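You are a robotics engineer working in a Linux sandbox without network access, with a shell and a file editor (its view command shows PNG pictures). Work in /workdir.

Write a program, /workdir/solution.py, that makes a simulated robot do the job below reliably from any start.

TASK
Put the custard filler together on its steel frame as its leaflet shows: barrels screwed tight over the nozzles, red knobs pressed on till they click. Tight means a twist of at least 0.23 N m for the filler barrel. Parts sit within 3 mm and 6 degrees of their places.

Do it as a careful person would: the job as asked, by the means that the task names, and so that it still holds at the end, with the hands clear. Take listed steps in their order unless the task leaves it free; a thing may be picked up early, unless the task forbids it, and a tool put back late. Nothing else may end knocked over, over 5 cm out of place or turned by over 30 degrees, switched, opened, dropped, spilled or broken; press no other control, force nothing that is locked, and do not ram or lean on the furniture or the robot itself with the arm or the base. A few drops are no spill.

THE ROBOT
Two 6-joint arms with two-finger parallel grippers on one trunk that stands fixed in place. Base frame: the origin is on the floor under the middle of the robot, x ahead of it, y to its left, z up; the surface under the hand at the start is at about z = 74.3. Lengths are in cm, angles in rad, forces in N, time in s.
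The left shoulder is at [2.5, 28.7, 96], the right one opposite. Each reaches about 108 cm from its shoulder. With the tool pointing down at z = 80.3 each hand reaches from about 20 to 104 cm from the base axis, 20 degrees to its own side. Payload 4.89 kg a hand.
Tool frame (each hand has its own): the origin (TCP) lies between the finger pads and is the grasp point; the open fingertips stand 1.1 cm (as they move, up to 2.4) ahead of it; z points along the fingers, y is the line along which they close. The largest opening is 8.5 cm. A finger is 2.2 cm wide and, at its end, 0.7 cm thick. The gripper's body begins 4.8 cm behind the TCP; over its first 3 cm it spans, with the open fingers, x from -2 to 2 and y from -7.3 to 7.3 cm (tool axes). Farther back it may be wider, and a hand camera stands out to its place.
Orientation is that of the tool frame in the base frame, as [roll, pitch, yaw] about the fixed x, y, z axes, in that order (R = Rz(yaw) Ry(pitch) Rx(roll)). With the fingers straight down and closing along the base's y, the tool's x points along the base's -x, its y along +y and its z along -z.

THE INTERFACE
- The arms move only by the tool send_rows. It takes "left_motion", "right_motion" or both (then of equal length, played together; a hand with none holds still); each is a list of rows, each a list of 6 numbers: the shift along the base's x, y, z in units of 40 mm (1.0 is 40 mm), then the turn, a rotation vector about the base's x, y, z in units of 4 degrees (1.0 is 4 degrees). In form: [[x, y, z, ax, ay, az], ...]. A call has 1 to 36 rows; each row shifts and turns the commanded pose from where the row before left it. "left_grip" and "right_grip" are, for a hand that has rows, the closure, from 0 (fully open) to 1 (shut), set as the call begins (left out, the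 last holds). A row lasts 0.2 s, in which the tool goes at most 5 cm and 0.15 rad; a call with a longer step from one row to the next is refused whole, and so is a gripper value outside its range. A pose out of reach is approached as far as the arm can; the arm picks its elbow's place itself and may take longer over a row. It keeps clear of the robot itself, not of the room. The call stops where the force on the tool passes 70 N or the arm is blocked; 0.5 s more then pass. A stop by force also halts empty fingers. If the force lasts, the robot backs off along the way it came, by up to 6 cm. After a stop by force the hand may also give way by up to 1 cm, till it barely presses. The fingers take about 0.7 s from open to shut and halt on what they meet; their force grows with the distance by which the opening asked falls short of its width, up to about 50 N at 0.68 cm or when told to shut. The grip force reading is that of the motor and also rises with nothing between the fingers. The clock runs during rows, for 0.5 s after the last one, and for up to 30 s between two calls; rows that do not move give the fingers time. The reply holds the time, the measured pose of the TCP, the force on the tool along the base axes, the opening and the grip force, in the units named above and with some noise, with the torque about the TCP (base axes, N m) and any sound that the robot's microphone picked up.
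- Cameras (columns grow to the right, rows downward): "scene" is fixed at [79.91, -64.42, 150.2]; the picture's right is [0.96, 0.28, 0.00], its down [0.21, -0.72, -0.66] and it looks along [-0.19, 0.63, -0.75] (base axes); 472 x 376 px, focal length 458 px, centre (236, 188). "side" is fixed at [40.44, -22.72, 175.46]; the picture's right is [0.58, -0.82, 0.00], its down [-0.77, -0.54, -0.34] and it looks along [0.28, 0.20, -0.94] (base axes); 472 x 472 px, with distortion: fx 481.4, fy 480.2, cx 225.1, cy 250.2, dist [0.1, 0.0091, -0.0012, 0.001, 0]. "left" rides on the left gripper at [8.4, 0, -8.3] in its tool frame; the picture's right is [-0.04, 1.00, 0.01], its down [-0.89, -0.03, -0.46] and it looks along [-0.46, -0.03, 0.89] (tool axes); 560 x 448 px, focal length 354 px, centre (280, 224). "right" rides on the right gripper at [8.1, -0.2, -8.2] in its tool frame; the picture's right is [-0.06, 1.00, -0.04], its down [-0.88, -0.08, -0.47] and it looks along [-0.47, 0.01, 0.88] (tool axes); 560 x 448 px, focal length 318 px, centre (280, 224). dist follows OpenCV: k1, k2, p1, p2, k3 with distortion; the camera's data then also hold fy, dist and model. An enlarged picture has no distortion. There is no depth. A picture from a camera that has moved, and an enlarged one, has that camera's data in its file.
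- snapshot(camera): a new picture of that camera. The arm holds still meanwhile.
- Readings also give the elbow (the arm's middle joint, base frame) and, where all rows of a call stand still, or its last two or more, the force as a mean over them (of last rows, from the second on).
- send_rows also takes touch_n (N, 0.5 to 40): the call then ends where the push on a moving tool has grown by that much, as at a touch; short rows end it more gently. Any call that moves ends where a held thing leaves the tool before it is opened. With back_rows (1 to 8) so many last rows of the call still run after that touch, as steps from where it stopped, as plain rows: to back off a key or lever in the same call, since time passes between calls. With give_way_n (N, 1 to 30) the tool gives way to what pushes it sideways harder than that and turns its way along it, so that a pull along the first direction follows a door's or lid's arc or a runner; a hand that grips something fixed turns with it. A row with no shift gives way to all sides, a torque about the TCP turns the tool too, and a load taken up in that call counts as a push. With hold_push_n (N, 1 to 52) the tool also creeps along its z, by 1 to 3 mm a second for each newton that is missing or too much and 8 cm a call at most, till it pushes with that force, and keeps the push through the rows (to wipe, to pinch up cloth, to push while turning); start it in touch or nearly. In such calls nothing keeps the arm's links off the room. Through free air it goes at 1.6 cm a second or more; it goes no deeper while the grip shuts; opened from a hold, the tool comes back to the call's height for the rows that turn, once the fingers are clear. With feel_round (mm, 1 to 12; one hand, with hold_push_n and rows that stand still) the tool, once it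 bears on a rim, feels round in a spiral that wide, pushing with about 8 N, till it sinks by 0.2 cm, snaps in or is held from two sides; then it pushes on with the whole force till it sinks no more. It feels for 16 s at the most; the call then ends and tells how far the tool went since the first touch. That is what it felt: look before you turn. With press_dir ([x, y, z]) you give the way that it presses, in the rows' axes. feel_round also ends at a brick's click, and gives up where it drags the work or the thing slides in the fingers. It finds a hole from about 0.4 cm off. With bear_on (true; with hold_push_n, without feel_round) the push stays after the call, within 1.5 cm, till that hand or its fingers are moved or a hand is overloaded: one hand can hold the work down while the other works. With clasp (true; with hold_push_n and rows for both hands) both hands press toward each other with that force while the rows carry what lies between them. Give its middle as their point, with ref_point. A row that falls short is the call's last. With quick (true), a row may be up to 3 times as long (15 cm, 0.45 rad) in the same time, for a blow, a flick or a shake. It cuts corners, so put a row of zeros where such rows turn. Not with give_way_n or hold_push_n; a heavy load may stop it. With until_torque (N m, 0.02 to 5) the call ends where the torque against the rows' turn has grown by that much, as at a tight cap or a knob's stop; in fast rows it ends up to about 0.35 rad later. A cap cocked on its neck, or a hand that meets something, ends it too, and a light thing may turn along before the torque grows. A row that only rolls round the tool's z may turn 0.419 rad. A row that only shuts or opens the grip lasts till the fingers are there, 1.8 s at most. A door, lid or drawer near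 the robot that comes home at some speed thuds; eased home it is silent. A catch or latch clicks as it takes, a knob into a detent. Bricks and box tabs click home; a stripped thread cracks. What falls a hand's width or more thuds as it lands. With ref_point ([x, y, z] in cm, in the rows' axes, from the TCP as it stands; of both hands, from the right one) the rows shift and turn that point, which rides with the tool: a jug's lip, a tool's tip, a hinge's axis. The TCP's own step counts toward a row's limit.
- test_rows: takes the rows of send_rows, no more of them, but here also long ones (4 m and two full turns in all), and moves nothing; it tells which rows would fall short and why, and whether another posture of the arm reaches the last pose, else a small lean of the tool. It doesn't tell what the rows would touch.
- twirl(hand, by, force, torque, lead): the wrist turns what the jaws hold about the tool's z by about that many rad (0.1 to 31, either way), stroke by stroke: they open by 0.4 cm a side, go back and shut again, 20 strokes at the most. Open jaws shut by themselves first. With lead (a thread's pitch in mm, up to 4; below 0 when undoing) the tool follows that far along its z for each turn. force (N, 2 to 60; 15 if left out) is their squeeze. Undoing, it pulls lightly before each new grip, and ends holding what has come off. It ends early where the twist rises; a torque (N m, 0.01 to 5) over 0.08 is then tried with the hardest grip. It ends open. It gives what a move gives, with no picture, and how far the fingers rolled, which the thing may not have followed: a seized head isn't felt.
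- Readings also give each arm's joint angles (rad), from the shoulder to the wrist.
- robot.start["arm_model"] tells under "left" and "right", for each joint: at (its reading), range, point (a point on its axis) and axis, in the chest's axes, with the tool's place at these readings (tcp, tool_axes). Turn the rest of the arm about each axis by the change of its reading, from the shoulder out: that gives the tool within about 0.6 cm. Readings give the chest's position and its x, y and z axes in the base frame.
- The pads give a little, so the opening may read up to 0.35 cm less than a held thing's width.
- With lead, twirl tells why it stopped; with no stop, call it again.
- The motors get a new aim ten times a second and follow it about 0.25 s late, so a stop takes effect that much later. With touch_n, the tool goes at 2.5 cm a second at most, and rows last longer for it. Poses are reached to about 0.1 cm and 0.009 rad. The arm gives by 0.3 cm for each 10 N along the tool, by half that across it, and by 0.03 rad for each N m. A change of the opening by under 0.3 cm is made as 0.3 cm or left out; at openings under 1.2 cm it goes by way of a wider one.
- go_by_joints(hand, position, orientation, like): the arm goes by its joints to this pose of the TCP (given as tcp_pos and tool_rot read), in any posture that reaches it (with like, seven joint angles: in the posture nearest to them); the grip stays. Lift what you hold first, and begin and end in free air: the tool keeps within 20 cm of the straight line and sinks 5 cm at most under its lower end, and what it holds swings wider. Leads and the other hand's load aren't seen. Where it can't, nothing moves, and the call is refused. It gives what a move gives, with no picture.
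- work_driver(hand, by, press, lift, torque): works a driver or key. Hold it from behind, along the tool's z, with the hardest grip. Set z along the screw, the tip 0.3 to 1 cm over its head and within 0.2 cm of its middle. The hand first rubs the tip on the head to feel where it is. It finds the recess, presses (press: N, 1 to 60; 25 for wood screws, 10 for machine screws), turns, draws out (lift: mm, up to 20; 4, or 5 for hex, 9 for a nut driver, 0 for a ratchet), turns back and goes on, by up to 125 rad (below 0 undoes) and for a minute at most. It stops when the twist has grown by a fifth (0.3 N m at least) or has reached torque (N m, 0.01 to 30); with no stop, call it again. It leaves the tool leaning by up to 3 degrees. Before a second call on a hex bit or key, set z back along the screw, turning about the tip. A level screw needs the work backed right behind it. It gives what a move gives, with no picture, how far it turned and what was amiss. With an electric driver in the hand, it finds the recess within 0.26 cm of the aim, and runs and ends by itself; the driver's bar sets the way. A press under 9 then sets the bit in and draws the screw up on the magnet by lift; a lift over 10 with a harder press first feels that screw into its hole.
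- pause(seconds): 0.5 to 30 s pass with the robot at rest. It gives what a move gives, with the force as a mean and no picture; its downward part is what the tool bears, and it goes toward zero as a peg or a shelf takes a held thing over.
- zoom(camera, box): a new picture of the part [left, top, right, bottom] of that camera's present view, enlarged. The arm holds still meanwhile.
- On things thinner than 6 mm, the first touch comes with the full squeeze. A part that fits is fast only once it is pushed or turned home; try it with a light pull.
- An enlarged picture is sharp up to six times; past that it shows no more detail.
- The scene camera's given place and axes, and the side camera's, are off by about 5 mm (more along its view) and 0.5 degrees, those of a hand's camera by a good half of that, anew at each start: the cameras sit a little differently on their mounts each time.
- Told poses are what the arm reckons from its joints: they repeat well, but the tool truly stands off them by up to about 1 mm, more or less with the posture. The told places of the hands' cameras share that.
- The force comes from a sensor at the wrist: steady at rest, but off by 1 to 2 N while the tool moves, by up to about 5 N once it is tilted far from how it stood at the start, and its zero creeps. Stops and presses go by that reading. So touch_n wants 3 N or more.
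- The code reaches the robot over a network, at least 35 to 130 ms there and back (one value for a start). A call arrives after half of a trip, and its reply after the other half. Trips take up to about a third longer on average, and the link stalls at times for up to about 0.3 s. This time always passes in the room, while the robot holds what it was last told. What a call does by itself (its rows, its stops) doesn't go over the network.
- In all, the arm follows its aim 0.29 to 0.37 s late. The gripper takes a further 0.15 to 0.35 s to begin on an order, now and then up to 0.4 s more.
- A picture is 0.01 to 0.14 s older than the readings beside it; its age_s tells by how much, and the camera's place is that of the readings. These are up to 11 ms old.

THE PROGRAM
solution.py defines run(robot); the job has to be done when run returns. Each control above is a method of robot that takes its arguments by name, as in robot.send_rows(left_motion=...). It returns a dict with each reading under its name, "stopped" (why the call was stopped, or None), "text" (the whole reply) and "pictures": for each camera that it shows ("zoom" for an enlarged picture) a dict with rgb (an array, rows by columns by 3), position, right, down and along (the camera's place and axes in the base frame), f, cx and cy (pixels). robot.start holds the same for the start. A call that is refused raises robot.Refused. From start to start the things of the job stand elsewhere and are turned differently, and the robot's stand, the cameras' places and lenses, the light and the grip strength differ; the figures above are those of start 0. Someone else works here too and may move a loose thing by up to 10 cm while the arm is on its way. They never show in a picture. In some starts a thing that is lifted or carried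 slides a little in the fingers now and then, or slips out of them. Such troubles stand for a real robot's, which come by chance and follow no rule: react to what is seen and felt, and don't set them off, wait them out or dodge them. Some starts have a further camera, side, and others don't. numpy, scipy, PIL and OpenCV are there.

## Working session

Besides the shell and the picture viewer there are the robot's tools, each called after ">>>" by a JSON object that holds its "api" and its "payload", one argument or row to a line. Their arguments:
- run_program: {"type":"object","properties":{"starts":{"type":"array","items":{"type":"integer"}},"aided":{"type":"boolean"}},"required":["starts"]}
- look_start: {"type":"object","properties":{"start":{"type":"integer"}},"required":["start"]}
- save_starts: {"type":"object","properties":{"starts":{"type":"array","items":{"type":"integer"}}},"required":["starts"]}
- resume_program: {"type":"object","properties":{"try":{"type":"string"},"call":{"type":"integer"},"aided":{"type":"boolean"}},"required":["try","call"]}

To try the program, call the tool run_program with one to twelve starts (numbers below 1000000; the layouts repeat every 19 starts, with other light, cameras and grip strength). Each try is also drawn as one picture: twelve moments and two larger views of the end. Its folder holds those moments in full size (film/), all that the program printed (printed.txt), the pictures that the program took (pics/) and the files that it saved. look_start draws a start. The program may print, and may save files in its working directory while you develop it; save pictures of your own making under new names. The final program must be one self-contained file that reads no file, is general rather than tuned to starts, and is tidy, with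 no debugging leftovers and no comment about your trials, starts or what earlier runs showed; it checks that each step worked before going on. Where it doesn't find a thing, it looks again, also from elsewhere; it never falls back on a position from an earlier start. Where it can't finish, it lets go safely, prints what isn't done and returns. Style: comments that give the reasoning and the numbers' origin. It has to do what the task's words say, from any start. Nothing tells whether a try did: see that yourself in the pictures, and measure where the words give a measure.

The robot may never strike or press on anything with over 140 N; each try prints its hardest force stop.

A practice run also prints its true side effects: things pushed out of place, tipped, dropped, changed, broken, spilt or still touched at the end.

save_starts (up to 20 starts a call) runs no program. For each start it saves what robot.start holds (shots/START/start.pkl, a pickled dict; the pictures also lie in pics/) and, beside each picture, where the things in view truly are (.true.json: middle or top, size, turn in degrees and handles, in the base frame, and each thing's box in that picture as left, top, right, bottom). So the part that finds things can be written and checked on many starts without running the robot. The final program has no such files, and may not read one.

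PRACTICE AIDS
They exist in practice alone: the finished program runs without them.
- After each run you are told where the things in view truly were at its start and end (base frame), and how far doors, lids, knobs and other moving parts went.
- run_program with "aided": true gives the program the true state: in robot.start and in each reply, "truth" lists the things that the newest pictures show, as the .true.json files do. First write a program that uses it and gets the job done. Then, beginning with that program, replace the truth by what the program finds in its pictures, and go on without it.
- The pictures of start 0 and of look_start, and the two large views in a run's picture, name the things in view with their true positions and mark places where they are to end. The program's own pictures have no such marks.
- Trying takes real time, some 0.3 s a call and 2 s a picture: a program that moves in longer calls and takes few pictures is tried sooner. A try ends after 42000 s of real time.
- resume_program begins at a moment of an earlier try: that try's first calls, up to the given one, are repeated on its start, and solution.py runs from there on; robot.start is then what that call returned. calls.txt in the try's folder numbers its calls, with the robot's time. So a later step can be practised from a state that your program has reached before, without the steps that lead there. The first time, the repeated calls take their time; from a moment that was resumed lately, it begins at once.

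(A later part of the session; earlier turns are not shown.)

```bash
cd /workdir && cat src/50_job.py
```

```text
# ------------------------------------------------------------------------------------- job

class Unfinished(Exception):
    """The job can't go on."""


BENCH_GUESS = 74.3  # the data sheet's bench height; it only aims the first look
TWIST = 0.45  # N m: about twice the 0.23 that counts as tight
TOUCH = 6  # N: well over the force sensor's error on the move


class Job:
    """The steps of the job, each with its check."""

    def __init__(self, robot):
        self.robot, self.world = robot, World()
        self.left, self.right = (Arm(robot, name, self.world) for name in ("left", "right"))
        self.world.scene = Camera(robot, "scene", self.world)
        self.silent = collections.Counter()  # for each knob, its presses without a click
        self.fixed_cameras = []  # those that could be calibrated
        self.moves = 0

    # Looking

    def find_frame(self):
        """Looks for the frame ahead of the hands, which start on either side of the work."""
        ahead = np.array([72, (self.left.pose[1, 3] + self.right.pose[1, 3]) / 2 + 3, BENCH_GUESS + BOSS_TOP])
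        for x, y, slant in ((0, 0, 0.45), (0, 0, 0.2), (5, -15, 0.45), (10, 0, 0.6), (-10, 0, 0.2), (0, 8, 0.45)):
            around = ahead + [x, y, 0]
            self.left.look_at(around, 55, [slant, 0, -1], 0)
            for camera in (self.left.camera, self.world.scene):
                self.world.frame = find_frame(camera.view(around, 48), around)
                if self.world.frame:
                    return
        raise Unfinished("the frame is not to be seen")

    def calibrate(self):
        """Shows the frame to each camera, to those on the hands from all round; returns the views."""
        world, views = self.world, []
        top, kit = world.spot(0, 0, BOSS_TOP), world.frame.point(grid([0], (-8, 0, 8), (3, 11, 19)))
        if behind_balls(kit, world.scene.mount[:3, 3], self.right.balls()).any():
            self.right.parking = OUTER_PARKING  # out of the fixed camera's line of sight
        for arm in world.arms:
            for heading, x, y, distance in ((0, 0.1, 0, 36), (0, 0.7, 0.3, 26), (60, 0, 0.6, 25),
                                            (130, -0.3, 0.1, 26), (-60, 0.3, -0.6, 25), (-130, 0.1, -0.1, 26)):
                if arm.look_at(top, distance, world.frame.pose[:3, :3] @ [x, y, -1], world.frame.yaw + heading):
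                    views.append(arm.camera.view(top, 21))
            if arm is self.left:
                arm.park()
                from_afar = [world.scene.view(world.frame.middle, 24)]
        world.frame = calibrate(world.frame, views + from_afar)
        if (likeness(world.frame, views, []) or 0) < 0.7:
            raise Setback("the cameras don't agree on where the frame is")
        self.fixed_cameras = [world.scene] if (likeness(world.frame, from_afar, []) or 0) > 0.6 else []
        return views + from_afar * len(self.fixed_cameras)

    def look(self, target, distance, span, ray=-UP):
        """A view by the arm on that side, or by the one that is out already; none if neither can."""
        for arm in sorted(self.world.arms, key=lambda arm: arm.mirror[1, 1] * target[1] + 25 * arm.parked):
            if arm.look_at(target, distance, ray, self.world.frame.yaw):
                return [arm.camera.view(target, span)]
        return []

    def sweep(self, xs, distance, ray=-UP):
        """Overlapping views of the whole bench, from the right to the left."""
        return [view for row, y in enumerate((-38, -19, 0, 19, 38)) for x in xs[::(-1) ** row]
                for view in self.look(self.world.spot(x, y), distance, 42, ray)]

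    def survey(self):
        world = self.world
        self.find_frame()
        # Until the leaflet is seen, an oversized one stands in for it.
        stand_in = Thing("leaflet", world.frame.pose @ shift([15, -2, 0]) @ pitched(30), 1.25)
        world.things = [stand_in]
        views = self.calibrate() + self.sweep((-17, 10), 46)
        world.things = []
        world.find_leaflet(views)
        world.things = world.things or [stand_in]
        world.find_missing(views, views)

    def further_views(self):
        """Ever wider rounds of views: where a thing went missing, the whole bench, then aslant."""
        if self.world.last_seen is not None:
            yield [view for ray in ([0.3, 0.25, -1], [-0.1, -0.3, -1])
                   for view in self.look(self.world.last_seen, 36, 36, ray)]
        yield self.sweep((-17, 10), 46)
        yield self.sweep((-28, -4, 22), 42, [0.7, 0, -1])
        for y in (0.8, -0.8):
            yield self.sweep((-10, 14), 40, [-0.3, y, -1])

    def look_for(self, kind):
        """Looks until a loose part of that kind, and all that just went missing, is on the map."""
        world, views = self.world, []
        for more in self.further_views():
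            views += more
            world.strike_off(views)
            world.find_seated(kind, views)
            world.find_missing(views, more)
            if not world.missing[kind]:
                break
        world.last_seen = None
        if world.empty_seats(kind) and not world.loose(kind):
            raise Unfinished(f"a {kind} is not to be found")

    def watch(self, arm, part, close):
        """Makes sure that a part and its neighbours still are where they were, and refines its place."""
        cameras = [arm.camera] + self.fixed_cameras * self.world.is_propped(part)
        views = [camera.view(part.middle, 2 * part.radius + 4 if close else 28) for camera in cameras]
        for thing in self.world.strike_off(views):
            raise Setback(f"a {thing.kind} is no longer where it was")
        # Only a close view tells a knob's dome from the end with the hole.
        guesses = [part] + [part.end_for_end()] * (close and part.kind == "knob")
        best_score = least_likeness(part)
        for found, score in [self.world.refit(guess, views, part) for guess in guesses]:
            if score and score > best_score:
                part.pose, best_score = found.pose, score + 0.02

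    def both_views(self, arm, part):
        return [camera.view(part.middle, 2 * part.radius + 4) for camera in [arm.camera] + self.fixed_cameras]

    def measure_held(self, arm):
        """Finds how the part sits between the pads; returns how far it had slid or swung along them."""
        part, solids = arm.held.moved(arm.pose), self.world.solids()
        views = self.both_views(arm, part)
        pads = arm.pose @ shift((fingertip(arm.width) - 0.6) * UP)
        found = best = part
        best_score = least_likeness(part)
        for wide in (1, 4, 4, 2):
            found = fit(found, views, solids, (0.15 * wide, 0.03, 0.15 * wide), (0.5, 2 * wide, 0.5), pads)
            score = likeness(found, views, solids) or 0
            if score > best_score + 0.015:
                best, best_score = found, score
        arm.grip = arm.grip._replace(held=best.moved(np.linalg.inv(arm.pose)))
        return length(best.skin - part.skin).max()

    def in_place(self, arm, part, within):
        """Whether a seated part is seen within so many cm of its place on the map, and upright."""
        views, solids = self.both_views(arm, part), self.world.solids(but=[part])
        found = fit(part, views, solids, (0.1, 0.1, 0.3), (1.5, 1.5, 0.3))
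        return bool((likeness(found, views, solids) or 0) > least_likeness(part)
                    and length(found.middle - part.middle) < within and found.tilt < 5)

    # Handling

    def reach(self, arm, grip, way):
        """Brings the open fingers around a part; false if they meet something on the way."""
        part, planned = way.site, way.site.pose
        tool, near, hover = way.empty
        arm.tried.append(tool)
        arm.other.park()
        arm.set_opening(grip.opening)
        arm.go(hover, SETTLE)

        def checked(pose, close):
            if not part.seated:
                self.watch(arm, part, close)
            if length(part.skin - part.at(planned).skin).max() > 0.5:
                raise Setback(f"the {part.kind} doesn't lie quite as it seemed to")
            return part.pose @ np.linalg.inv(planned) @ pose

        near = checked(near, close=False)
        arm.way_back = [hover]
        arm.line(near, rest=SETTLE)
        tool = checked(tool, close=True)
        arm.way_back = [near, hover]
        return not arm.line(tool, 0.45, SETTLE, touch_n=TOUCH)

    def fetch(self, plan):
        arm, part, planned = plan.arm, plan.pick.site, plan.pick.site.pose
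        if not self.reach(arm, plan.grip, plan.pick):
            raise Setback(f"the fingers met something beside the {part.kind}")
        arm.set_opening(0)
        # The pads give by up to 0.35 cm.
        if not (EMPTY if plan.grip.makeshift else plan.grip.width - 0.45) < arm.width < plan.grip.width + 0.3:
            arm.set_opening(plan.grip.opening)
            self.world.lose(part)
            raise Setback(f"the fingers missed the {part.kind}")
        self.world.things.remove(part)
        if part.kind == "bar" and self.world.missing["rest"]:  # the bar hid it, so it is worth a look now
            self.world.last_seen = part.middle
        arm.grip = plan.grip
        arm.way_back = list(part.pose @ np.linalg.inv(planned) @ plan.pick.loaded[1:])
        arm.back_out()

    def lower(self, arm, part, tool, entry):
        """Lowers the held part by feel toward the tool's pose; true if it gets deep enough."""
        def height():
            return arm.pose[2, 3] - tool[2, 3]

        def sink(start):
            arm.line(shift((tool[2, 3] - 0.6 - start[2, 3]) * UP) @ start, 0.2, touch_n=TOUCH)

        for _ in range(2):  # the second move takes out what the first one missed
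            arm.line(shift((entry + 0.5) * UP) @ tool, 0.45, SETTLE, touch_n=TOUCH)
        sink(tool)
        if part.seated and height() > entry - 0.35:  # it stands on the rim
            arm.call(self.robot.send_rows, hold_push_n=9, feel_round=4, press_dir=[0, 0, -1],
                     **{f"{arm.name}_motion": [[0] * 6] * 5})
            sink(arm.pose)
        deep_enough = slide_of(part) + (part.radius if arm.grip.makeshift else 0.3)
        if (0 if part.kind == "piston" else deep_enough) < height() < entry - 0.35:
            arm.push_down(tool[2, 3], PARTS[part.kind].push)
        return height() < (min(deep_enough, entry - 0.35) if part.seated else deep_enough)

    def deliver(self, arm, goals):
        """Takes the held part to the handiest of the goals and leaves it there."""
        world, kind, clicks = self.world, arm.held.kind, arm.clicks
        way = way_to_any(arm, arm.grip, goals, world.solids())
        if way is None:
            raise Setback(f"the {kind} can't be set down in this grip")
        part, place = way.site, way.loaded[0] @ arm.held.pose
        entry = part.seated * (PARTS[kind].entry - PARTS[kind].rest) * part.scale
        arm.tried.append(way.loaded[0])
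        arm.go(way.loaded[-1])
        arm.way_back = [way.loaded[-1]]
        for _ in range(4):
            arm.line(shift((entry + 2.2) * UP) @ place @ np.linalg.inv(arm.held.pose), 0.5, SETTLE, touch_n=TOUCH)
            # After a large correction the part is measured again before it is lowered.
            if self.measure_held(arm) < 0.4 and self.lower(arm, part, place @ np.linalg.inv(arm.held.pose), entry):
                break
        else:
            if kind == "knob" and part.seated:  # so it must be its dome that meets the pin
                arm.grip = arm.grip._replace(held=arm.held.end_for_end())
            raise Setback(f"the {kind} doesn't go into its place")
        opening, arm.grip, arm.tried = arm.grip.opening, None, []
        world.things.append(part)
        arm.way_back = list(arm.pose @ np.linalg.inv(way.empty[0]) @ way.empty[1:])
        arm.set_opening(opening)
        arm.back_out()
        if not part.seated:
            self.watch(arm, part, close=False)
        elif kind == "piston":  # if the fingers slid down its rod, it still stands high
            part.fast = self.in_place(arm, part, 0.18)
        elif not self.in_place(arm, part, 0.3):
            world.lose(part)
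            raise Setback(f"the {kind} didn't stay in its place")
        elif kind == "knob":
            part.fast = arm.clicks > clicks

    def drag(self, part, plan):
        """Draws a part along the bench with the fingertips; where it ends up has to be seen."""
        arm, (start, end, above) = plan.arm, plan.pick.loaded
        if self.reach(arm, plan.grip, plan.pick._replace(site=part)):
            arm.line(shift(-0.8 * UP) @ arm.pose, 0.2, touch_n=TOUCH)
        self.world.lose(part)
        arm.way_back = [above]
        arm.line(end @ np.linalg.inv(start) @ arm.pose, 0.3, hold_push_n=TOUCH + 2, press_dir=[0, 0, -1])
        arm.back_out()

    def handier_way(self, part, grip):
        """The arm that gets at a seated part more easily, and its way there."""
        ways = [(arm, way_to(arm, grip, part, self.world.solids(but=[part]))) for arm in self.world.arms]
        if not any(way for _, way in ways):
            raise Unfinished(f"neither hand gets at the {part.kind}")
        return min(filter(all, ways), key=lambda pair: pair[0].parked + pair[1].cost)

    def tighten(self, barrel):
        """Screws a barrel down until the wrist feels the twist, and sees that it went all the way."""
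        grip = grip_on("barrel", barrel.scale, HOLDS["barrel"][1], 0, 0.8)
        arm, way = self.handier_way(barrel, grip)
        if not self.reach(arm, grip, way):
            raise Setback("the fingers met the barrel's rim")
        # The collar sinks by 7 mm in under three turns, so the thread's pitch is 2.5 mm.
        for _ in range(3):
            reply = arm.call(self.robot.twirl, hand=arm.name, by=24, force=30, torque=TWIST, lead=2.5)
            if reply["stopped"]:
                break
        arm.set_opening(grip.opening)
        arm.back_out()
        barrel.pose[2, 3] = self.world.bench + PARTS["barrel"].home * barrel.scale
        if "torque asked for" not in (reply["stopped"] or ""):
            raise Setback("the barrel isn't tight yet")
        if not self.in_place(arm, barrel, 0.25):
            raise Setback("the barrel jammed on its thread")
        barrel.fast = True

    def press(self, part):
        """Presses a piston or a knob home with the shut fingertips; a knob has to click."""
        grip = fingertips_on(part, 0)
        arm, way = self.handier_way(part, grip)
        clicks = arm.clicks
        self.reach(arm, grip, way)
        # The level asked for a knob is out of its reach, so only its click or the force ends the push.
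        arm.push_down(way.empty[0][2, 3] - (0.8 if part.kind == "knob" else 0.3), PARTS[part.kind].push)
        arm.back_out()
        part.pose[2, 3] = self.world.bench + PARTS[part.kind].home * part.scale
        if not self.in_place(arm, part, 0.28):
            self.world.lose(part)
            raise Setback(f"the {part.kind} isn't in its place after the press")
        if part.kind == "knob" and arm.clicks == clicks:
            self.silent[part] += 1
            if self.silent[part] < 3:
                raise Setback("the knob didn't click")
            print("A knob is in its place and bears the full force, but no click was heard.")
        part.fast = True

    # Choosing what to do

    def plan_shift(self, part):
        """A plan, and its goals, to lay a part where it can be taken straight to its seat later."""
        world = self.world
        solids, seats = world.solids(but=[part]), world.empty_seats(part.kind)
        later = world.solids_at(part.kind, but=[part])
        places = free_places(world, part, solids + later)
        handy = (place for place in places if plan_move(world, place, seats, later, EASY))
        for goals, makeshift in ((list(itertools.islice(handy, 5)), False), (places, False), (places, True)):
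            plan = goals and plan_move(world, part, goals, solids, makeshift=makeshift)
            if plan:
                return plan, goals
        return None, None

    def boxed_in(self):
        """Yields the loose parts so near the frame that they'd be much harder to take in their turn."""
        world = self.world
        for part in (part for kind in PARTS for part in world.loose(kind)):
            if world.frame.distance(part.skin, 12).min() < 12:
                later = plan_move(world, part, [part], world.solids_at(part.kind, but=world.loose(part.kind)))
                if not later or plan_move(world, part, [part], world.solids(but=[part]), later.cost - EASY):
                    yield part

    def move(self, plan, goals):
        self.moves += 1
        if self.moves > 60:  # the 13 parts take under 20 moves when all goes well
            raise Unfinished("laying the parts out anew leads nowhere")
        self.fetch(plan)
        self.deliver(plan.arm, goals)

    def make_room(self, stuck):
        """Takes away the nearest neighbour of a part that no grip gets at, or else drags it out."""
        world = self.world
        gaps = {part: stuck.distance(part.skin, 10).min() for kind in PARTS for part in world.loose(kind)}
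        for part in sorted(gaps, key=gaps.get):
            plan, goals = self.plan_shift(part) if part.kind != stuck.kind and gaps[part] < 10 else (None, None)
            if plan:
                self.move(plan, goals)
                return
        plan = plan_drag(world, stuck, world.solids(but=[stuck]))
        if plan is None:
            world.lose(stuck)  # a closer look may show that it lies otherwise, or isn't one at all
        else:
            self.drag(stuck, plan)
        raise Setback(f"a {stuck.kind} couldn't be gripped where it lay")

    def mount_one(self, kind):
        """Seats the handiest part of a kind or, if all lie awkwardly, lays one out better."""
        world = self.world
        seats = world.empty_seats(kind)
        options = [(plan_move(world, part, seats, world.solids(but=[part])), seats) for part in world.loose(kind)]
        if not any(plan and plan.cost < EASY + 1 for plan, _ in options):
            options += [self.plan_shift(part) for part in world.loose(kind)]
        options = [(plan.cost + EASY * (goals is not seats), plan, goals) for plan, goals in options if plan]
        if options:
            self.move(*min(options, key=lambda option: option[0])[1:])
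        else:
            self.make_room(world.loose(kind)[0])

    def get_clear(self):
        """Draws the hands out from among the things and lays down what they still hold."""
        for arm in self.world.arms:
            arm.back_out()
            if arm.held:
                self.deliver(arm, free_places(self.world, arm.held.moved(arm.pose), self.world.solids()))

    def work_on(self, kind):
        """Does what is left of the leaflet's step for that kind of part."""
        world = self.world
        self.get_clear()
        if world.last_seen is not None or world.missing[kind]:
            self.look_for(kind)
        for part in self.boxed_in():
            plan, goals = self.plan_shift(part)
            if plan:
                self.move(plan, goals)
        while world.undone(kind):
            slack = [part for part in world.seated() if not part.fast]
            if slack:
                (self.tighten if kind == "barrel" else self.press)(slack[0])
            elif world.loose(kind):
                self.mount_one(kind)
            else:
                self.look_for(kind)

    def assemble(self):
        for step in [self.survey] + [functools.partial(self.work_on, kind) for kind in PARTS]:
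            for _ in range(15):
                try:
                    step()
                    break
                except (Setback, self.robot.Refused) as setback:
                    print(f"Trying again: {setback}.")
            else:
                raise Unfinished("too many setbacks")

    def finish(self):
        for step in (self.get_clear, self.get_clear, self.left.park, self.right.park):
            try:
                step()
            except Setback as setback:
                print(f"While getting clear: {setback}.")


def run(robot):
    job = Job(robot)
    try:
        job.assemble()
    except Unfinished as reason:
        print(f"Giving up: {reason}.")
    finally:
        job.finish()
    undone = [f"{job.world.undone(kind)} x {kind}" for kind in PARTS if job.world.undone(kind)]
    print("Not done: " + ", ".join(undone) if undone else "The custard filler is together.")
```

```bash
cd /workdir && cat src/10_shapes.py
```

```text
"""Puts the custard filler together: nozzles, barrels, pistons, push bar, knobs.

Every thing is known by its shape. The hands' cameras are first calibrated on the bolted
frame, then a survey maps what lies on the bench. Each part is fetched with a grasp that is
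planned against that map, measured in the fingers, lowered into its place by feel and
checked in a picture. Lengths are in cm; poses are 4 x 4 matrices in the base frame.
"""
import collections
import functools
import itertools

import cv2
import numpy as np
from scipy.ndimage import gaussian_filter1d
from scipy.optimize import least_squares
from scipy.spatial.transform import Rotation

# ----------------------------------------------------------------------------------- poses

UP = np.array([0.0, 0.0, 1.0])
POINTING_DOWN = np.diag([-1.0, 1.0, -1.0, 1.0])


def shift(vector):
    """The pose, or stack of poses, that shifts by vector."""
    vector = np.asarray(vector, float)
    pose = np.tile(np.eye(4), vector.shape[:-1] + (1, 1))
    pose[..., :3, 3] = vector
    return pose


def turn(vector):
    """The pose, or stack of poses, that turns by a rotation vector."""
    vector = np.asarray(vector, float)
    pose = np.tile(np.eye(4), vector.shape[:-1] + (1, 1))
    matrices = Rotation.from_rotvec(vector.reshape(-1, 3)).as_matrix()
    pose[..., :3, :3] = matrices.reshape(vector.shape[:-1] + (3, 3))
    return pose


def yawed(degrees):
    return turn(np.multiply.outer(np.radians(degrees), UP))


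def pitched(degrees):
    return turn(np.multiply.outer(np.radians(degrees), [0.0, 1.0, 0.0]))


def carry(pose, points):
    """Points (n x 3) moved by a pose, or by each of a stack of poses."""
    return points @ np.swapaxes(pose[..., :3, :3], -1, -2) + pose[..., None, :3, 3]


def turn_between(start, end):
    """The rotation vector, in base axes, that turns one pose into another."""
    relative = end[..., :3, :3] @ np.swapaxes(start[..., :3, :3], -1, -2)
    return Rotation.from_matrix(relative).as_rotvec()


def length(vector):
    return np.linalg.norm(vector, axis=-1)


def unit(vector):
    return vector / np.maximum(length(vector), 1e-9)[..., None]


def degrees_between(a, b):
    return np.degrees(np.arccos(np.clip(np.sum(unit(a) * unit(b), -1), -1, 1)))


def spaced(start, end, step):
    """Evenly spread points between two ends, at most step apart, half a step in."""
    start, end = np.asarray(start, float), np.asarray(end, float)
    count = max(1, int(np.ceil(length(end - start) / step)))
    return start + np.outer((np.arange(count) + 0.5) / count, end - start)


def grid(*axes):
    return np.array(list(itertools.product(*axes)), float)


# ---------------------------------------------------------------------------------- shapes

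class Shape:
    """A rigid body made of boxes and of a turned profile that stands at each centre.

    profile: (height, radius) along the outside; rings: (height, radius) of circles that show
    as edges; boxes: (middle, size); marks: for each colour, points that show in it.
    """

    def __init__(self, profile=(), rings=(), boxes=(), centres=((0, 0),), marks=None, step=0.25):
        self.bands = [(a, b) for a, b in zip(profile, profile[1:]) if b[0] > a[0]]
        self.rings = rings
        self.boxes = [(np.array(mid, float), np.array(size) / 2) for mid, size in boxes]
        self.centres = np.array([(x, y, 0.0) for x, y in centres])
        self.marks, self.step = marks or {}, step
        self.skin, self.creases = self._skin(), self._creases()
        self.middle = (self.skin.min(0) + self.skin.max(0)) / 2
        self.half = self.skin.max(0) - self.middle
        inner = self.middle + 0.7 * (self.skin - self.middle)
        self.bulk = np.vstack([self.skin, inner[self.distance(inner) < 0]])

    def _skin(self):
        """Points on the surface, close enough together to test for collisions."""
        parts = []
        angles = np.radians(np.arange(0, 360, 22.5))
        for (low, high), centre in itertools.product(self.bands, self.centres):
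            for z, r in np.linspace(low, high, 2 + int(high[0] - low[0])):
                parts.append(centre + np.c_[r * np.cos(angles), r * np.sin(angles), 0 * angles + z])
        for mid, half in self.boxes:
            parts.append(mid + grid(*[np.linspace(-h, h, 2 + int(2 * h)) for h in half]))
        return np.vstack(parts)

    def distance(self, points):
        """From the surface to each point; below zero inside."""
        best = np.full(points.shape[:-1], np.inf)
        z = points[..., 2]
        for centre in self.centres if self.bands else ():
            r = np.hypot(points[..., 0] - centre[0], points[..., 1] - centre[1])
            for (z0, r0), (z1, r1) in self.bands:
                side = r - r0 - (r1 - r0) * np.clip((z - z0) / (z1 - z0), 0, 1)
                end = np.maximum(z0 - z, z - z1)
                corner = np.sqrt(side * side + end * end)
                best = np.minimum(best, np.where((side > 0) & (end > 0), corner,
                                                 np.maximum(side, end)))
        for mid, half in self.boxes:
            over = np.abs(points - mid) - half
            best = np.minimum(best, length(np.maximum(over, 0)) + np.minimum(over.max(-1), 0))
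        return best

    def hides(self, points, eye):
        """Whether the line from each point to the eye cuts more than a hair into the body."""
        hair = 0.015
        rays = eye - points + 1e-9
        hidden = np.zeros(len(points), bool)
        for mid, half in self.boxes:
            faces = (mid + np.multiply.outer([-1, 1], half - hair)[:, None] - points) / rays
            hidden |= np.maximum(faces.min(0).max(1), 0) < np.minimum(faces.max(0).min(1), 1)
        for centre in self.centres if self.bands else ():
            z0, r0, z1, r1 = np.reshape(self.bands, (-1, 4)).T[:, :, None]
            (x, y, z), (dx, dy, dz) = (points - centre).T, rays.T
            slope = (r1 - r0) / (z1 - z0)
            r, dr = r0 - hair + slope * (z - z0), slope * dz
            first, last = np.sort(np.clip([(z0 + hair - z) / dz, (z1 - hair - z) / dz], 0, 1), 0)
            # Along the ray, the squared distance from the axis less the squared radius is a parabola.
            vertex = (r * dr - x * dx - y * dy) / (dx * dx + dy * dy - dr * dr)
            t = np.array([first, last, np.clip(vertex, first, last)])
            hidden |= np.any((np.hypot(x + t * dx, y + t * dy) < r + t * dr) & (first < last), (0, 1))
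        return hidden

    def faces(self, points, eye):
        """Whether the eye sees each surface point from over 25 degrees, and so well inside the outline."""
        return (self.distance(points + 0.3 * unit(eye - points)) > 0.13) & ~self.hides(points, eye)

    def _creases(self):
        """Points on the rings and box edges, each followed by its direction (n x 6)."""
        parts = []
        for (z, r), centre in itertools.product(self.rings, self.centres):
            a = np.linspace(0, 2 * np.pi, max(10, int(2 * np.pi * r / self.step)), endpoint=False)
            ring = centre + np.c_[r * np.cos(a), r * np.sin(a), 0 * a + z]
            parts.append(np.c_[ring, -np.sin(a), np.cos(a), 0 * a])
        for (mid, half), axis in itertools.product(self.boxes, range(3)):
            for signs in grid([0], (-1, 1), (-1, 1)):
                along, edge = np.eye(3)[axis], mid + np.roll(signs, axis) * half
                line = spaced(edge - along * half, edge + along * half, 2 * self.step)
                parts.append(np.c_[line, np.tile(along, (len(line), 1))])
        return np.vstack(parts)

    def outline(self, eye):
        """The edges that an eye sees, as points and directions."""
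        parts = [self.creases]
        for ((z0, r0), (z1, r1)), centre in itertools.product(self.bands, self.centres):
            x, y, z = eye - centre
            # A cone's flank is seen edge-on where its normal is square to the line of sight.
            cosine = (r0 + (r1 - r0) * (z - z0) / (z1 - z0)) / max(np.hypot(x, y), 1e-6)
            # Seen from nearly above, a flank looks short and gets fewer points.
            step = self.step * length(eye - centre) / max(np.hypot(x, y), 1e-6)
            for sign in (-1, 1) if abs(cosine) < 1 and z1 - z0 > step / 2 else ():
                angle = np.arctan2(y, x) + sign * np.arccos(cosine)
                out = np.array([np.cos(angle), np.sin(angle), 0])
                low, high = centre + r0 * out + z0 * UP, centre + r1 * out + z1 * UP
                line = spaced(low, high, step)
                parts.append(np.c_[line, np.tile(unit(high - low), (len(line), 1))])
        edges = np.vstack(parts)
        points, rays = edges[:, :3], unit(eye - edges[:, :3])
        shown = ~self.hides(points, eye) & (np.abs(np.sum(rays * edges[:, 3:], 1)) < 0.985)
        return points[shown], edges[shown, 3:]

    @functools.lru_cache(maxsize=None)
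    def sketch(self, side):
        """Up to 90 points of the outline from about that side, in random order."""
        points, directions = self.outline(self.middle + 45 * unit(np.array(side, float)))
        some = np.random.default_rng(0).permutation(len(points))[:90]
        return points[some], directions[some]


def circle(radius, heights):
    angles = np.radians(np.arange(0, 360, 45))
    return np.array([(radius * np.cos(a), radius * np.sin(a), z) for z in heights for a in angles])


# Sizes are measured in close pictures of a kit whose seats are 7.04 apart. A kit's parts all
# scale alike, by some percent, and the frame gives that scale. Each origin is at the foot.
PITCH, BOSS_TOP = 7.04, 6.18
SHAPES = {
    "frame": Shape(
        profile=[(5.05, 1.38), (6.05, 1.38), (6.08, 1.3)], rings=[(6.085, 0.93), (BOSS_TOP, 1.29)],
        boxes=[((0, 0, 4.81), (6.34, 23.41, 0.48))]
        + [((0, side * 11.35, 2.46), (6.34, 0.71, 4.22)) for side in (-1, 1)]
        + [((0, side * 10.555, 0.175), (9.23, 2.21, 0.35)) for side in (-1, 1)],
        centres=[(0, -PITCH), (0, 0), (0, PITCH)]),
    "nozzle": Shape(
        profile=[(0, 0.41), (2.0, 0.84), (3.75, 0.84), (3.75, 1.31), (4.4, 1.31), (4.5, 1.22)],
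        rings=[(0, 0.41), (3.78, 1.31), (4.5, 1.225), (4.5, 0.68)],
        marks={"plain": circle(1.0, [4.5])}),
    "barrel": Shape(
        profile=[(0, 2.03), (0.1, 2.13), (1.93, 2.13), (2.03, 2.08), (2.03, 1.855), (7.3, 1.85)],
        rings=[(0, 1.58), (0, 2.03), (2.03, 2.08), (2.03, 1.855), (7.3, 1.85)],
        marks={"blue": circle(2.13, [0.5, 1.4]), "plain": circle(1.85, [6.0])}),
    "piston": Shape(
        profile=[(0, 1.38), (0.12, 1.5), (2.53, 1.5), (2.53, 0.65), (7.31, 0.65), (7.31, 0.375),
                 (9.07, 0.375), (9.28, 0.2)],
        rings=[(z, 1.5) for z in (0.12, 0.6, 0.8, 1.78, 1.98, 2.53)] + [(7.31, 0.65), (9.07, 0.375)],
        marks={"plain": circle(1.2, [2.53])}),
    "knob": Shape(
        profile=[(0, 1.04), (0.08, 1.11), (1.4, 1.11), (1.74, 0.99), (1.9, 0.6), (1.98, 0.0)],
        rings=[(0, 0.42), (0.08, 1.11), (1.74, 0.99)],
        marks={"red": np.vstack([circle(1.11, [0.8]), circle(0.75, [0]), circle(0.6, [1.9])])}, step=0.15),
    "bar": Shape(
        boxes=[((0, 0, 0.56), (2.62, 18.18, 1.12))], rings=[(1.12, 0.46)],
        centres=[(0, -PITCH), (0, 0), (0, PITCH)],
        marks={"plain": grid((-0.7, 0.7), (-8, -5, -2, 2, 5, 8), [1.12])}),
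    "rack": Shape(
        boxes=[((0, 0, 1.5), (3.74, 16.87, 3.0))],
        marks={"blue": np.vstack([grid((-1.3, 1.3), (-7.6, -3, 3, 7.6), [3.0]),
                                  grid((-1.87, 1.87), (-7.6, -3, 3, 7.6), [1.5])])}),
    "rest": Shape(
        boxes=[((0, 0, 0.22), (3.98, 7.27, 0.44))]
        + [((0, side * 4.13, 0.71), (4.36, 0.99, 1.42)) for side in (-1, 1)],
        marks={"blue": np.vstack([grid((-1.7, 1.7), (-2, 0, 2), [0.44]),
                                  grid((-1.9, 1.9), (-4.1, 4.1), [1.42])])}),
    "mould": Shape(
        profile=[(0, 2.8), (3.2, 2.8), (3.48, 2.65)], rings=[(3.48, 2.65), (3.48, 2.29)],
        marks={"plain": circle(2.5, [3.48])}),
    # The leaflet's board, from its lower edge up; it leans back on a stand.
    "leaflet": Shape(boxes=[((0.15, 0, 15.25), (0.3, 42.0, 30.5))], step=0.6),
}


class Thing:
    """A shape at a pose."""

    def __init__(self, kind, pose, scale, seated=False):
        self.kind, self.pose, self.scale = kind, pose, scale
        self.shape = SHAPES[kind]
        self.seated = seated  # it is in its place on the frame
        self.fast = kind in ("nozzle", "bar")  # the others have yet to be screwed or pressed home

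    def at(self, pose):
        return Thing(self.kind, pose, self.scale, self.seated)

    def moved(self, motion):
        return self.at(motion @ self.pose)

    def end_for_end(self):
        middle = shift(self.shape.middle * self.scale)
        return self.at(self.pose @ middle @ pitched(180) @ np.linalg.inv(middle))

    def point(self, local):
        return self.pose[:3, 3] + np.asarray(local) * self.scale @ self.pose[:3, :3].T

    def local(self, points):
        return (points - self.pose[:3, 3]) @ self.pose[:3, :3] / self.scale

    @property
    def middle(self):
        return self.point(self.shape.middle)

    @property
    def radius(self):
        return length(self.shape.half) * self.scale

    @property
    def skin(self):
        return self.point(self.shape.skin)

    @property
    def axis(self):
        return self.pose[:3, 2]

    @property
    def yaw(self):
        return np.degrees(np.arctan2(self.pose[1, 0], self.pose[0, 0]))

    @property
    def tilt(self):
        return degrees_between(self.axis, UP)

    def distance(self, points, within):
        """Distances to the surface, worked out only where they may be under `within`."""
        local = self.local(points)
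        over = np.abs(local - self.shape.middle) - self.shape.half
        result = np.maximum(np.maximum(over[..., 0], over[..., 1]), over[..., 2]) * self.scale
        near = result < within
        if near.any():
            result[near] = self.shape.distance(local[near]) * self.scale
        return result

    def overlaps(self, other):
        apart = length(self.middle - other.middle)
        if apart > self.radius + other.radius:
            return False
        return apart < 0.8 or any(a.distance(b.point(b.shape.bulk), 0).min() < -0.25
                                  for a, b in ((self, other), (other, self)))

    def resting(self, turned, height=0.0):
        """The thing so turned, resting at that height with its middle over the origin."""
        thing = self.at(turned)
        return thing.moved(shift(-np.r_[thing.middle[:2], thing.skin[:, 2].min() - height]))

    def outline(self, eye):
        points, directions = self.shape.outline(self.local(eye))
        return self.point(points), directions @ self.pose[:3, :3].T

    def sketch(self, eye):
        side = np.round(7 * unit(self.local(eye) - self.shape.middle))
        points, directions = self.shape.sketch(tuple(side))
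        return self.point(points), directions @ self.pose[:3, :3].T
```

```bash
cd /workdir && cat src/20_arm.py
```

```text
# ------------------------------------------------------------------------------------ arms

class Setback(Exception):
    """A step went wrong in a way that a new look and another try may mend."""


# Link lengths as robot.start["arm_model"] gives them. The left arm mirrors the right one.
ARM_FOOT = np.array([6.0, -42.0, 96.0])
UPPER_ARM, FOREARM, WRIST_ASIDE, WRIST_AHEAD, HAND_LENGTH = 42.5, 39.2, 13.4, 10.0, 24.2
# The joints' ranges, narrowed to keep off a stretched or folded elbow and a straight wrist.
JOINT_LOW = np.array([-1.5, -1.3, 0.22, -0.9, 0.35, -2.9])
JOINT_HIGH = np.array([1.6, 1.8, 2.55, 4.5, 2.8, 2.9])
# Drawn up and in, an arm is out of the other's way and off the wall.
PARKING, OUTER_PARKING = shift([[26, -26, 136], [30, -56, 130]]) @ POINTING_DOWN
WIDEST = 8.5
EMPTY = 0.35  # fingers closer than this hold nothing: the thinnest place on any part is 0.75 across
STIFFNESS = 20  # N for each cm by which the aim lies inside something firm
SETTLE = 3  # rows at rest after which the tool, which lags its aim, stands still


def fingertip(width):
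    """How far the fingertips stand ahead of the TCP; the linkage swings them out as it shuts."""
    return np.interp(width, [0, 2.0, 3.5, 5.5, 7.0, WIDEST], [2.4, 2.42, 2.34, 2.05, 1.67, 1.1])


@functools.lru_cache(maxsize=None)
def hand_balls(width):
    """The hand at an opening as balls (x, y, z, radius) in tool axes, traced from pictures."""
    inner, tip = width / 2, fingertip(width)

    def chain(xs, start, end, radius):
        count = 2 + int(length(np.subtract(end, start)) / (1.4 * radius))
        return [(x, side * y, z, radius) for y, z in np.linspace(start, end, count)
                for x in xs for side in (-1, 1)]

    knuckle = (inner + 2.55, tip - 4.9)
    balls = chain((-0.85, -0.3, 0.3, 0.85), (inner + 0.35, tip - 0.25), (inner + 0.35, tip - 3.5), 0.35)
    balls += chain((-0.5, 0.5), (inner + 0.8, tip - 1.1), (inner + 0.8, tip - 3.6), 0.52)
    balls += chain((-0.7, 0.7), (inner + 0.75, tip - 4.35), knuckle, 0.75)
    balls += chain((-0.9, 0.9), knuckle, (5.7 + 0.09 * width, -6.2 - 0.28 * width), 0.9)
    balls += chain((-1.2, 1.2), (inner + 0.75, tip - 4.5), (1.4, -7.0), 0.8)
    balls += chain([0], (0.8, -6.8), (2.3, -8.4), 2.1)
    balls += [(0, 0, z, 4.2) for z in (-13, -16, -19, -22, -25.5)]
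    balls += [(-4.2, y, z, 1.7) for y in (-1.3, 1.3) for z in (-9.3, -11)]
    balls += [(5, 0, -11.6, 1.1), (6.5, 0, -10.9, 1.1), (8.2, 0, -9.9, 2.4)]
    return np.array(balls)


class Arm:
    """One arm: its kinematics, its readings and its moves."""

    def __init__(self, robot, name, world):
        self.robot, self.name, self.world = robot, name, world
        self.mirror = np.diag([1.0, -1.0 if name == "left" else 1.0, 1.0, 1.0])
        self.parking = self.mirror @ PARKING @ self.mirror
        self.offset = np.zeros(3)  # from this arm's told positions to the map's
        self.grip = None  # while a part is in the fingers
        self.way_back = []  # poses that lead out from among the things
        self.tried = []  # poses at which parts were to be taken or left
        self.clicks = 0
        self.read(robot.start)
        self.aim = self.told
        self.camera = Camera(robot, name, world, self)
        world.arms.append(self)

    def read(self, reply):
        def mine(key):
            return np.array(reply[f"{self.name}_{key}"], float)

        self.told = shift(mine("tcp_pos"))
        self.told[:3, :3] = Rotation.from_euler("xyz", mine("tool_rot")).as_matrix()
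        self.joints = np.delete(mine("joint angles"), 2)  # the third reading is no real joint
        self.width = float(mine("width"))
        self.force = mine("contact_force")

    @property
    def other(self):
        return next(arm for arm in self.world.arms if arm is not self)

    @property
    def pose(self):
        return shift(self.offset) @ self.told

    @property
    def held(self):
        return self.grip and self.grip.held

    @property
    def parked(self):
        return length(self.pose[:3, 3] - self.parking[:3, 3]) < 2

    def balls(self):
        hand = hand_balls(self.width)
        return np.vstack([np.c_[carry(self.pose, hand[:, :3]), hand[:, 3]], self.forward(self.joints)[1][0]])

    def solve(self, poses):
        """Joint angles for tool poses, elbow up, and whether each lies within the ranges."""
        poses = self.mirror @ poses @ self.mirror
        across, along = poses[..., :3, 0], poses[..., :3, 2]
        wrist = poses[..., :3, 3] - HAND_LENGTH * along - ARM_FOOT
        aside = WRIST_ASIDE / np.maximum(length(wrist[..., :2]), WRIST_ASIDE)
        pan = np.arctan2(wrist[..., 1], wrist[..., 0]) - np.arcsin(aside)
        out = np.stack([np.cos(pan), np.sin(pan), 0 * pan], -1)
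        slope = np.arctan2(-np.sum(along * out, -1), -along[..., 2])
        ahead = np.sum(wrist * out, -1) - WRIST_AHEAD * np.cos(slope)
        above = wrist[..., 2] + WRIST_AHEAD * np.sin(slope)
        cosine = (ahead ** 2 + above ** 2 - UPPER_ARM ** 2 - FOREARM ** 2) / (2 * UPPER_ARM * FOREARM)
        elbow = np.arccos(np.clip(cosine, -1, 1))
        lift = np.arctan2(ahead, above) - np.arctan2(FOREARM * np.sin(elbow),
                                                     UPPER_ARM + FOREARM * np.cos(elbow))
        swing = np.arccos(np.clip(np.sum(along * np.cross(UP, out), -1), -1, 1))
        back = np.sin(slope)[..., None] * UP - np.cos(slope)[..., None] * out
        roll = np.arctan2(np.sum(across * np.cross(along, back), -1), np.sum(across * back, -1))
        joints = np.stack([pan, lift, elbow, lift + elbow - slope, swing, roll], -1)
        return joints, np.all((joints > JOINT_LOW) & (joints < JOINT_HIGH), -1)

    def forward(self, joints):
        """For rows of joint angles: the tool's poses, and the links as balls."""
        pan, lift, elbow, bend, swing, roll = np.atleast_2d(joints).T[:, :, None]
        out = np.hstack([np.cos(pan), np.sin(pan), 0 * pan])
        side, slope = np.cross(UP, out), lift + elbow - bend
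        knee = ARM_FOOT + UPPER_ARM * (np.sin(lift) * out + np.cos(lift) * UP)
        first = knee + FOREARM * (np.sin(lift + elbow) * out + np.cos(lift + elbow) * UP)
        second = first + WRIST_ASIDE * side
        back = np.sin(slope) * UP - np.cos(slope) * out
        along = np.cos(swing) * side - np.sin(swing) * (np.sin(slope) * out + np.cos(slope) * UP)
        across = np.cos(roll) * back + np.sin(roll) * np.cross(along, back)
        poses = shift(second - WRIST_AHEAD * back + HAND_LENGTH * along)
        poses[:, :3, :3] = np.stack([across, np.cross(along, across), along], -1)
        links = [(ARM_FOOT + 13.8 * side, knee + 13.8 * side, 7, 6.5), (knee, knee + 7 * side, 2, 6.5),
                 (knee, first, 9, 4.8), (first - 1.5 * side, second, 4, 4.8),
                 (second + 1.5 * back, second - 5 * back, 2, 4.8)]
        balls = [np.c_[(a + t * (b - a)) @ self.mirror[:3, :3], 0 * pan + radius]
                 for a, b, count, radius in links for t in np.linspace(0, 1, count)]
        return self.mirror @ poses @ self.mirror, np.stack(balls, 1)

    def link_room(self, joints, solids, floor, other_pose):
        """The least free space between the links and the room, the robot's stand or the other arm."""
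        poses, links = self.forward(joints)
        body = hand_balls(WIDEST)
        body = np.vstack([body[body[:, 3] > 2], [(0, 0, -3, 7.5)]])
        hand = carry(poses, body[:, :3])
        other = self.other.forward(self.other.solve(other_pose)[0])[1][0]
        other = np.vstack([other, np.c_[carry(other_pose, body[:, :3]), body[:, 3]]])
        centres, radii = np.hstack([links[..., :3], hand]), np.r_[links[0, :, 3], body[:, 3]]
        to_other = length(centres[:, :, None] - other[:, :3]) - other[:, 3] - radii[:, None] - 2
        # The stand: a slab up to x = 20 and z = 80 that bears a mast between the arms.
        to_stand = np.minimum(np.maximum(centres[..., 0] - 20, centres[..., 2] - 80),
                              length(centres[..., :2] - [-3, 0]) - 8) - radii
        to_self = (length(hand[:, :, None] - links[:, None, :18, :3])
                   - links[0, :18, 3] - body[:, 3:])
        to_room = self.world.room(links[..., :3], links[0, :, 3], solids, floor, 3.0) - 0.7
        return np.min([to_other.min((1, 2)), to_stand.min(1), to_self.min((1, 2)),
                       to_room.min(1)], 0)

    def travel_room(self, joints):
        """The least free space round the loaded hand and round the links, above all loose things (n x 2)."""
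        balls, solids = hand_balls(self.width), self.world.solids()
        if self.held:
            balls = np.vstack([balls, np.pad(self.held.skin, ((0, 0), (0, 1)))])
        hand = self.world.room(carry(self.forward(joints)[0], balls[:, :3]), balls[:, 3], solids, TALLEST)
        return np.c_[hand.min(-1), self.link_room(joints, solids, TALLEST, self.other.pose)]

    def rows_through(self, poses):
        """Rows, in the interface's units of 4 cm and 4 degrees, from the last aim through poses."""
        poses = np.concatenate([self.aim[None], shift(-self.offset) @ poses])
        return np.c_[np.diff(poses[:, :3, 3], axis=0),
                     np.degrees(turn_between(poses[:-1], poses[1:]))] / 4

    def can_follow(self, poses):
        """Asks the robot, which knows its own body best."""
        keep = np.unique(np.linspace(0, len(poses) - 1, 36).round().astype(int))
        rows = self.rows_through(poses[keep]).tolist()
        try:
            return "short" not in self.robot.test_rows(**{f"{self.name}_motion": rows})["text"]
        except self.robot.Refused:
            return False

    def call(self, control, aim=None, **arguments):
        """Works a control. Unless it ran through to a known aim, the tool's own pose is the new aim."""
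        try:
            reply = control(**arguments)
        except self.robot.Refused as refusal:
            raise Setback(f"the robot refused a move: {refusal}") from refusal
        for arm in self.world.arms:
            arm.read(reply)
        short = "out of reach" in reply["text"]
        self.aim = self.told if aim is None or reply["stopped"] or short else aim
        self.clicks += any(line.startswith("heard") and ("snap" in line or "click" in line)
                           for line in reply["text"].splitlines())
        if self.held and self.width < EMPTY:
            self.world.lose(self.held.moved(self.pose))
            kind, self.grip = self.held.kind, None
            raise Setback(f"the {kind} slipped out")
        if short:
            raise Setback(f"the {self.name} arm fell short")
        return reply

    def send(self, poses, rest=0, **options):
        """Moves through poses, one a row, and stands for `rest` rows more. True if it felt a touch."""
        poses = np.concatenate([poses] + [poses[-1:]] * rest)
        for part in np.array_split(poses, int(np.ceil(len(poses) / 36))):
            options[f"{self.name}_motion"] = self.rows_through(part).tolist()
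            stopped = self.call(self.robot.send_rows, shift(-self.offset) @ part[-1], **options)["stopped"]
            if stopped and "as much as was asked" in stopped:
                return True
            if stopped:
                self.call(self.robot.pause, seconds=1)  # emptied fingers need time to shut
                raise Setback(f"the {self.name} arm {stopped}")
        if rest:
            self.aim = self.told  # so the next move makes up for what this one missed
        return False

    def line(self, goal, step=1.5, rest=0, **options):
        """Moves the tool straight to a pose, by `step` cm a row."""
        return self.send(between(shift(self.offset) @ self.aim, goal, step), rest, **options)

    def set_opening(self, width):
        grip = {f"{self.name}_grip": float(np.clip(1 - width / WIDEST, 0, 1))}
        self.send((shift(self.offset) @ self.aim)[None], **grip)

    def push_down(self, level, limit):
        """Pushes in steps until something clicks, the tool bottoms near the level or the force is at the limit."""
        unloaded, clicks = self.force, self.clicks
        for _ in range(25):
            load, before = self.force - unloaded, self.pose[2, 3] - level
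            step = min(np.clip(before, 0.35, 0.9), (limit - load[2]) / STIFFNESS)
            if step < 0.1 or before < -0.25:
                return
            # Yielding to the side load lets the part find the middle of its guide.
            self.line(shift(self.offset + np.r_[0.015 * load[:2], -step]) @ self.aim, 0.25)
            left = self.pose[2, 3] - level
            if self.clicks > clicks or before - 0.06 < left < 0.2:
                return

    def back_out(self):
        """Takes the way back without turning, since a twirl may have left the wrist near a joint's end."""
        while self.way_back:
            goal = self.aim.copy()
            goal[:, 3] = self.way_back[0][:, 3]
            self.line(goal, rest=SETTLE * (len(self.way_back) == 1 and not self.held))
            self.way_back.pop(0)

    def routes(self, goal):
        """Ways through joint space to the goal's angles, the lowest and shortest first."""
        start = self.joints
        # Tipping the shoulder back lifts the hand; the wrist's counter-turn keeps its attitude.
        raised = np.array([0, -1.0, 0, -1.0, 0, 0])
        drawn_in = np.array([0.25, -1.0, 1.0, 0, 0, 0])
        yield [start, goal]
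        for lift in (0.04, 0.08, 0.13, 0.19, 0.26, 0.35):
            yield [start, (start + goal) / 2 + lift * raised, goal]
            yield [start, start + lift * raised, goal]
            yield [start, goal + lift * raised, goal]
            yield [start, start + lift * raised, goal + lift * raised, goal]
            yield [start, start + lift * drawn_in, goal + lift * drawn_in, goal]
        draw = np.random.default_rng(0)
        for _ in range(60):
            via = (start + goal) / 2 + 0.3 * raised + draw.normal(0, 0.3, 6)
            yield [start, start + draw.uniform(0, 0.15) * raised, via,
                   goal + draw.uniform(0, 0.15) * raised, goal]

    def pace(self, corners):
        """Joint angles, one set a row, along a route; it starts and ends gently."""
        fine = np.vstack([np.linspace(a, b, 40) for a, b in zip(corners, corners[1:])])
        poses = self.forward(fine)[0]
        # A row may go 5 cm and 0.15 rad; a loaded hand is given more time.
        effort = np.maximum(length(np.diff(poses[:, :3, 3], axis=0)) / (3.2 if self.held else 4.4),
                            length(turn_between(poses[:-1], poses[1:])) / 0.13)
        done = np.r_[0, np.cumsum(effort + 1e-9)]
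        steps = np.r_[0.3, 0.6, np.ones(max(0, int(np.ceil(done[-1] - 1.8)))), 0.6, 0.3]
        marks = np.cumsum(steps) / steps.sum() * done[-1]
        return np.stack([np.interp(marks, done, column) for column in fine.T], 1)

    def route_to(self, goal):
        """Poses that lead to the goal and keep 1.2 cm clear of everything on the map; or None."""
        ends = np.array([self.joints, self.solve(goal)[0]])
        room_at_ends = self.travel_room(ends)
        low, high = np.minimum(JOINT_LOW, self.joints), np.maximum(JOINT_HIGH, self.joints)

        def is_free(joints):
            # From an end that is itself closer than that, the hand only has to draw off by degrees.
            near_ends = room_at_ends - 0.1 + [8, 0] * np.abs(joints[:, None] - ends).max(-1, keepdims=True)
            return np.all(self.travel_room(joints) > np.minimum(1.2, near_ends.min(1)))

        for corners in self.routes(ends[1]):
            joints = self.pace(corners)
            halves = (np.vstack([self.joints, joints[:-1]]) + joints) / 2
            if np.all((joints > low - 0.02) & (joints < high + 0.02)) and is_free(joints) and is_free(halves):
                poses = self.forward(joints)[0]
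                if self.can_follow(poses):
                    return poses
        return None

    def go(self, goal, rest=0):
        route = self.route_to(goal)
        if route is None:
            raise Setback(f"no free way for the {self.name} arm")
        self.send(route, rest)

    def park(self):
        if not self.parked:
            self.go(self.parking)

    def look_at(self, target, distance, ray=-UP, heading=None):
        """Brings the camera to see a point from as near that distance and ray as it can, if it can."""
        self.other.park()
        # The point is aimed 13 degrees above the picture's middle, where no finger hides it.
        sight = self.camera.mount @ turn([np.radians(13), 0, 0])
        slants = [(0, 0)] + list(itertools.product((8, 16, 24, 32, 42, 52), range(0, 360, 30)))
        slant, bearing, spin, farther = np.array([
            s + rest for s in slants
            for rest in itertools.product(range(-180, 180, 20), (1.0, 1.2, 1.45, 1.8))]).T
        sights = (shift(target) @ yawed(bearing) @ pitched(slant) @ yawed(spin - bearing)
                  @ POINTING_DOWN @ shift(np.outer(-distance * farther, UP)))
        poses = sights @ np.linalg.inv(sight)
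        joints, reached = self.solve(poses)
        cost = degrees_between(sights[:, :3, 2], np.asarray(ray)) + 50 * (farther - 1)
        if heading is None:
            cost += 6 * np.abs(joints - self.joints).max(1)
        else:
            cost += 0.3 * degrees_between(poses[:, :3, 1], yawed(heading)[:3, 1])
        order = [i for i in np.argsort(cost) if reached[i]]
        for start in range(0, len(order), 40):
            batch = np.array(order[start:start + 40])
            for i in batch[self.travel_room(joints[batch]).min(1) > 1.4][:2]:
                route = self.route_to(poses[i])
                if route is not None:
                    self.send(route, SETTLE)
                    return True
        return False


def between(start, end, step):
    """Poses along the straight way after start up to end, at most step cm and 0.1 rad apart."""
    way, twist = end[:3, 3] - start[:3, 3], turn_between(start, end)
    count = max(1, int(np.ceil(max(length(way) / step, length(twist) / 0.1))))
    share = np.arange(1, count + 1)[:, None] / count
    poses = turn(share * twist) @ start
    poses[:, :3, 3] = start[:3, 3] + share * way
    return poses
```

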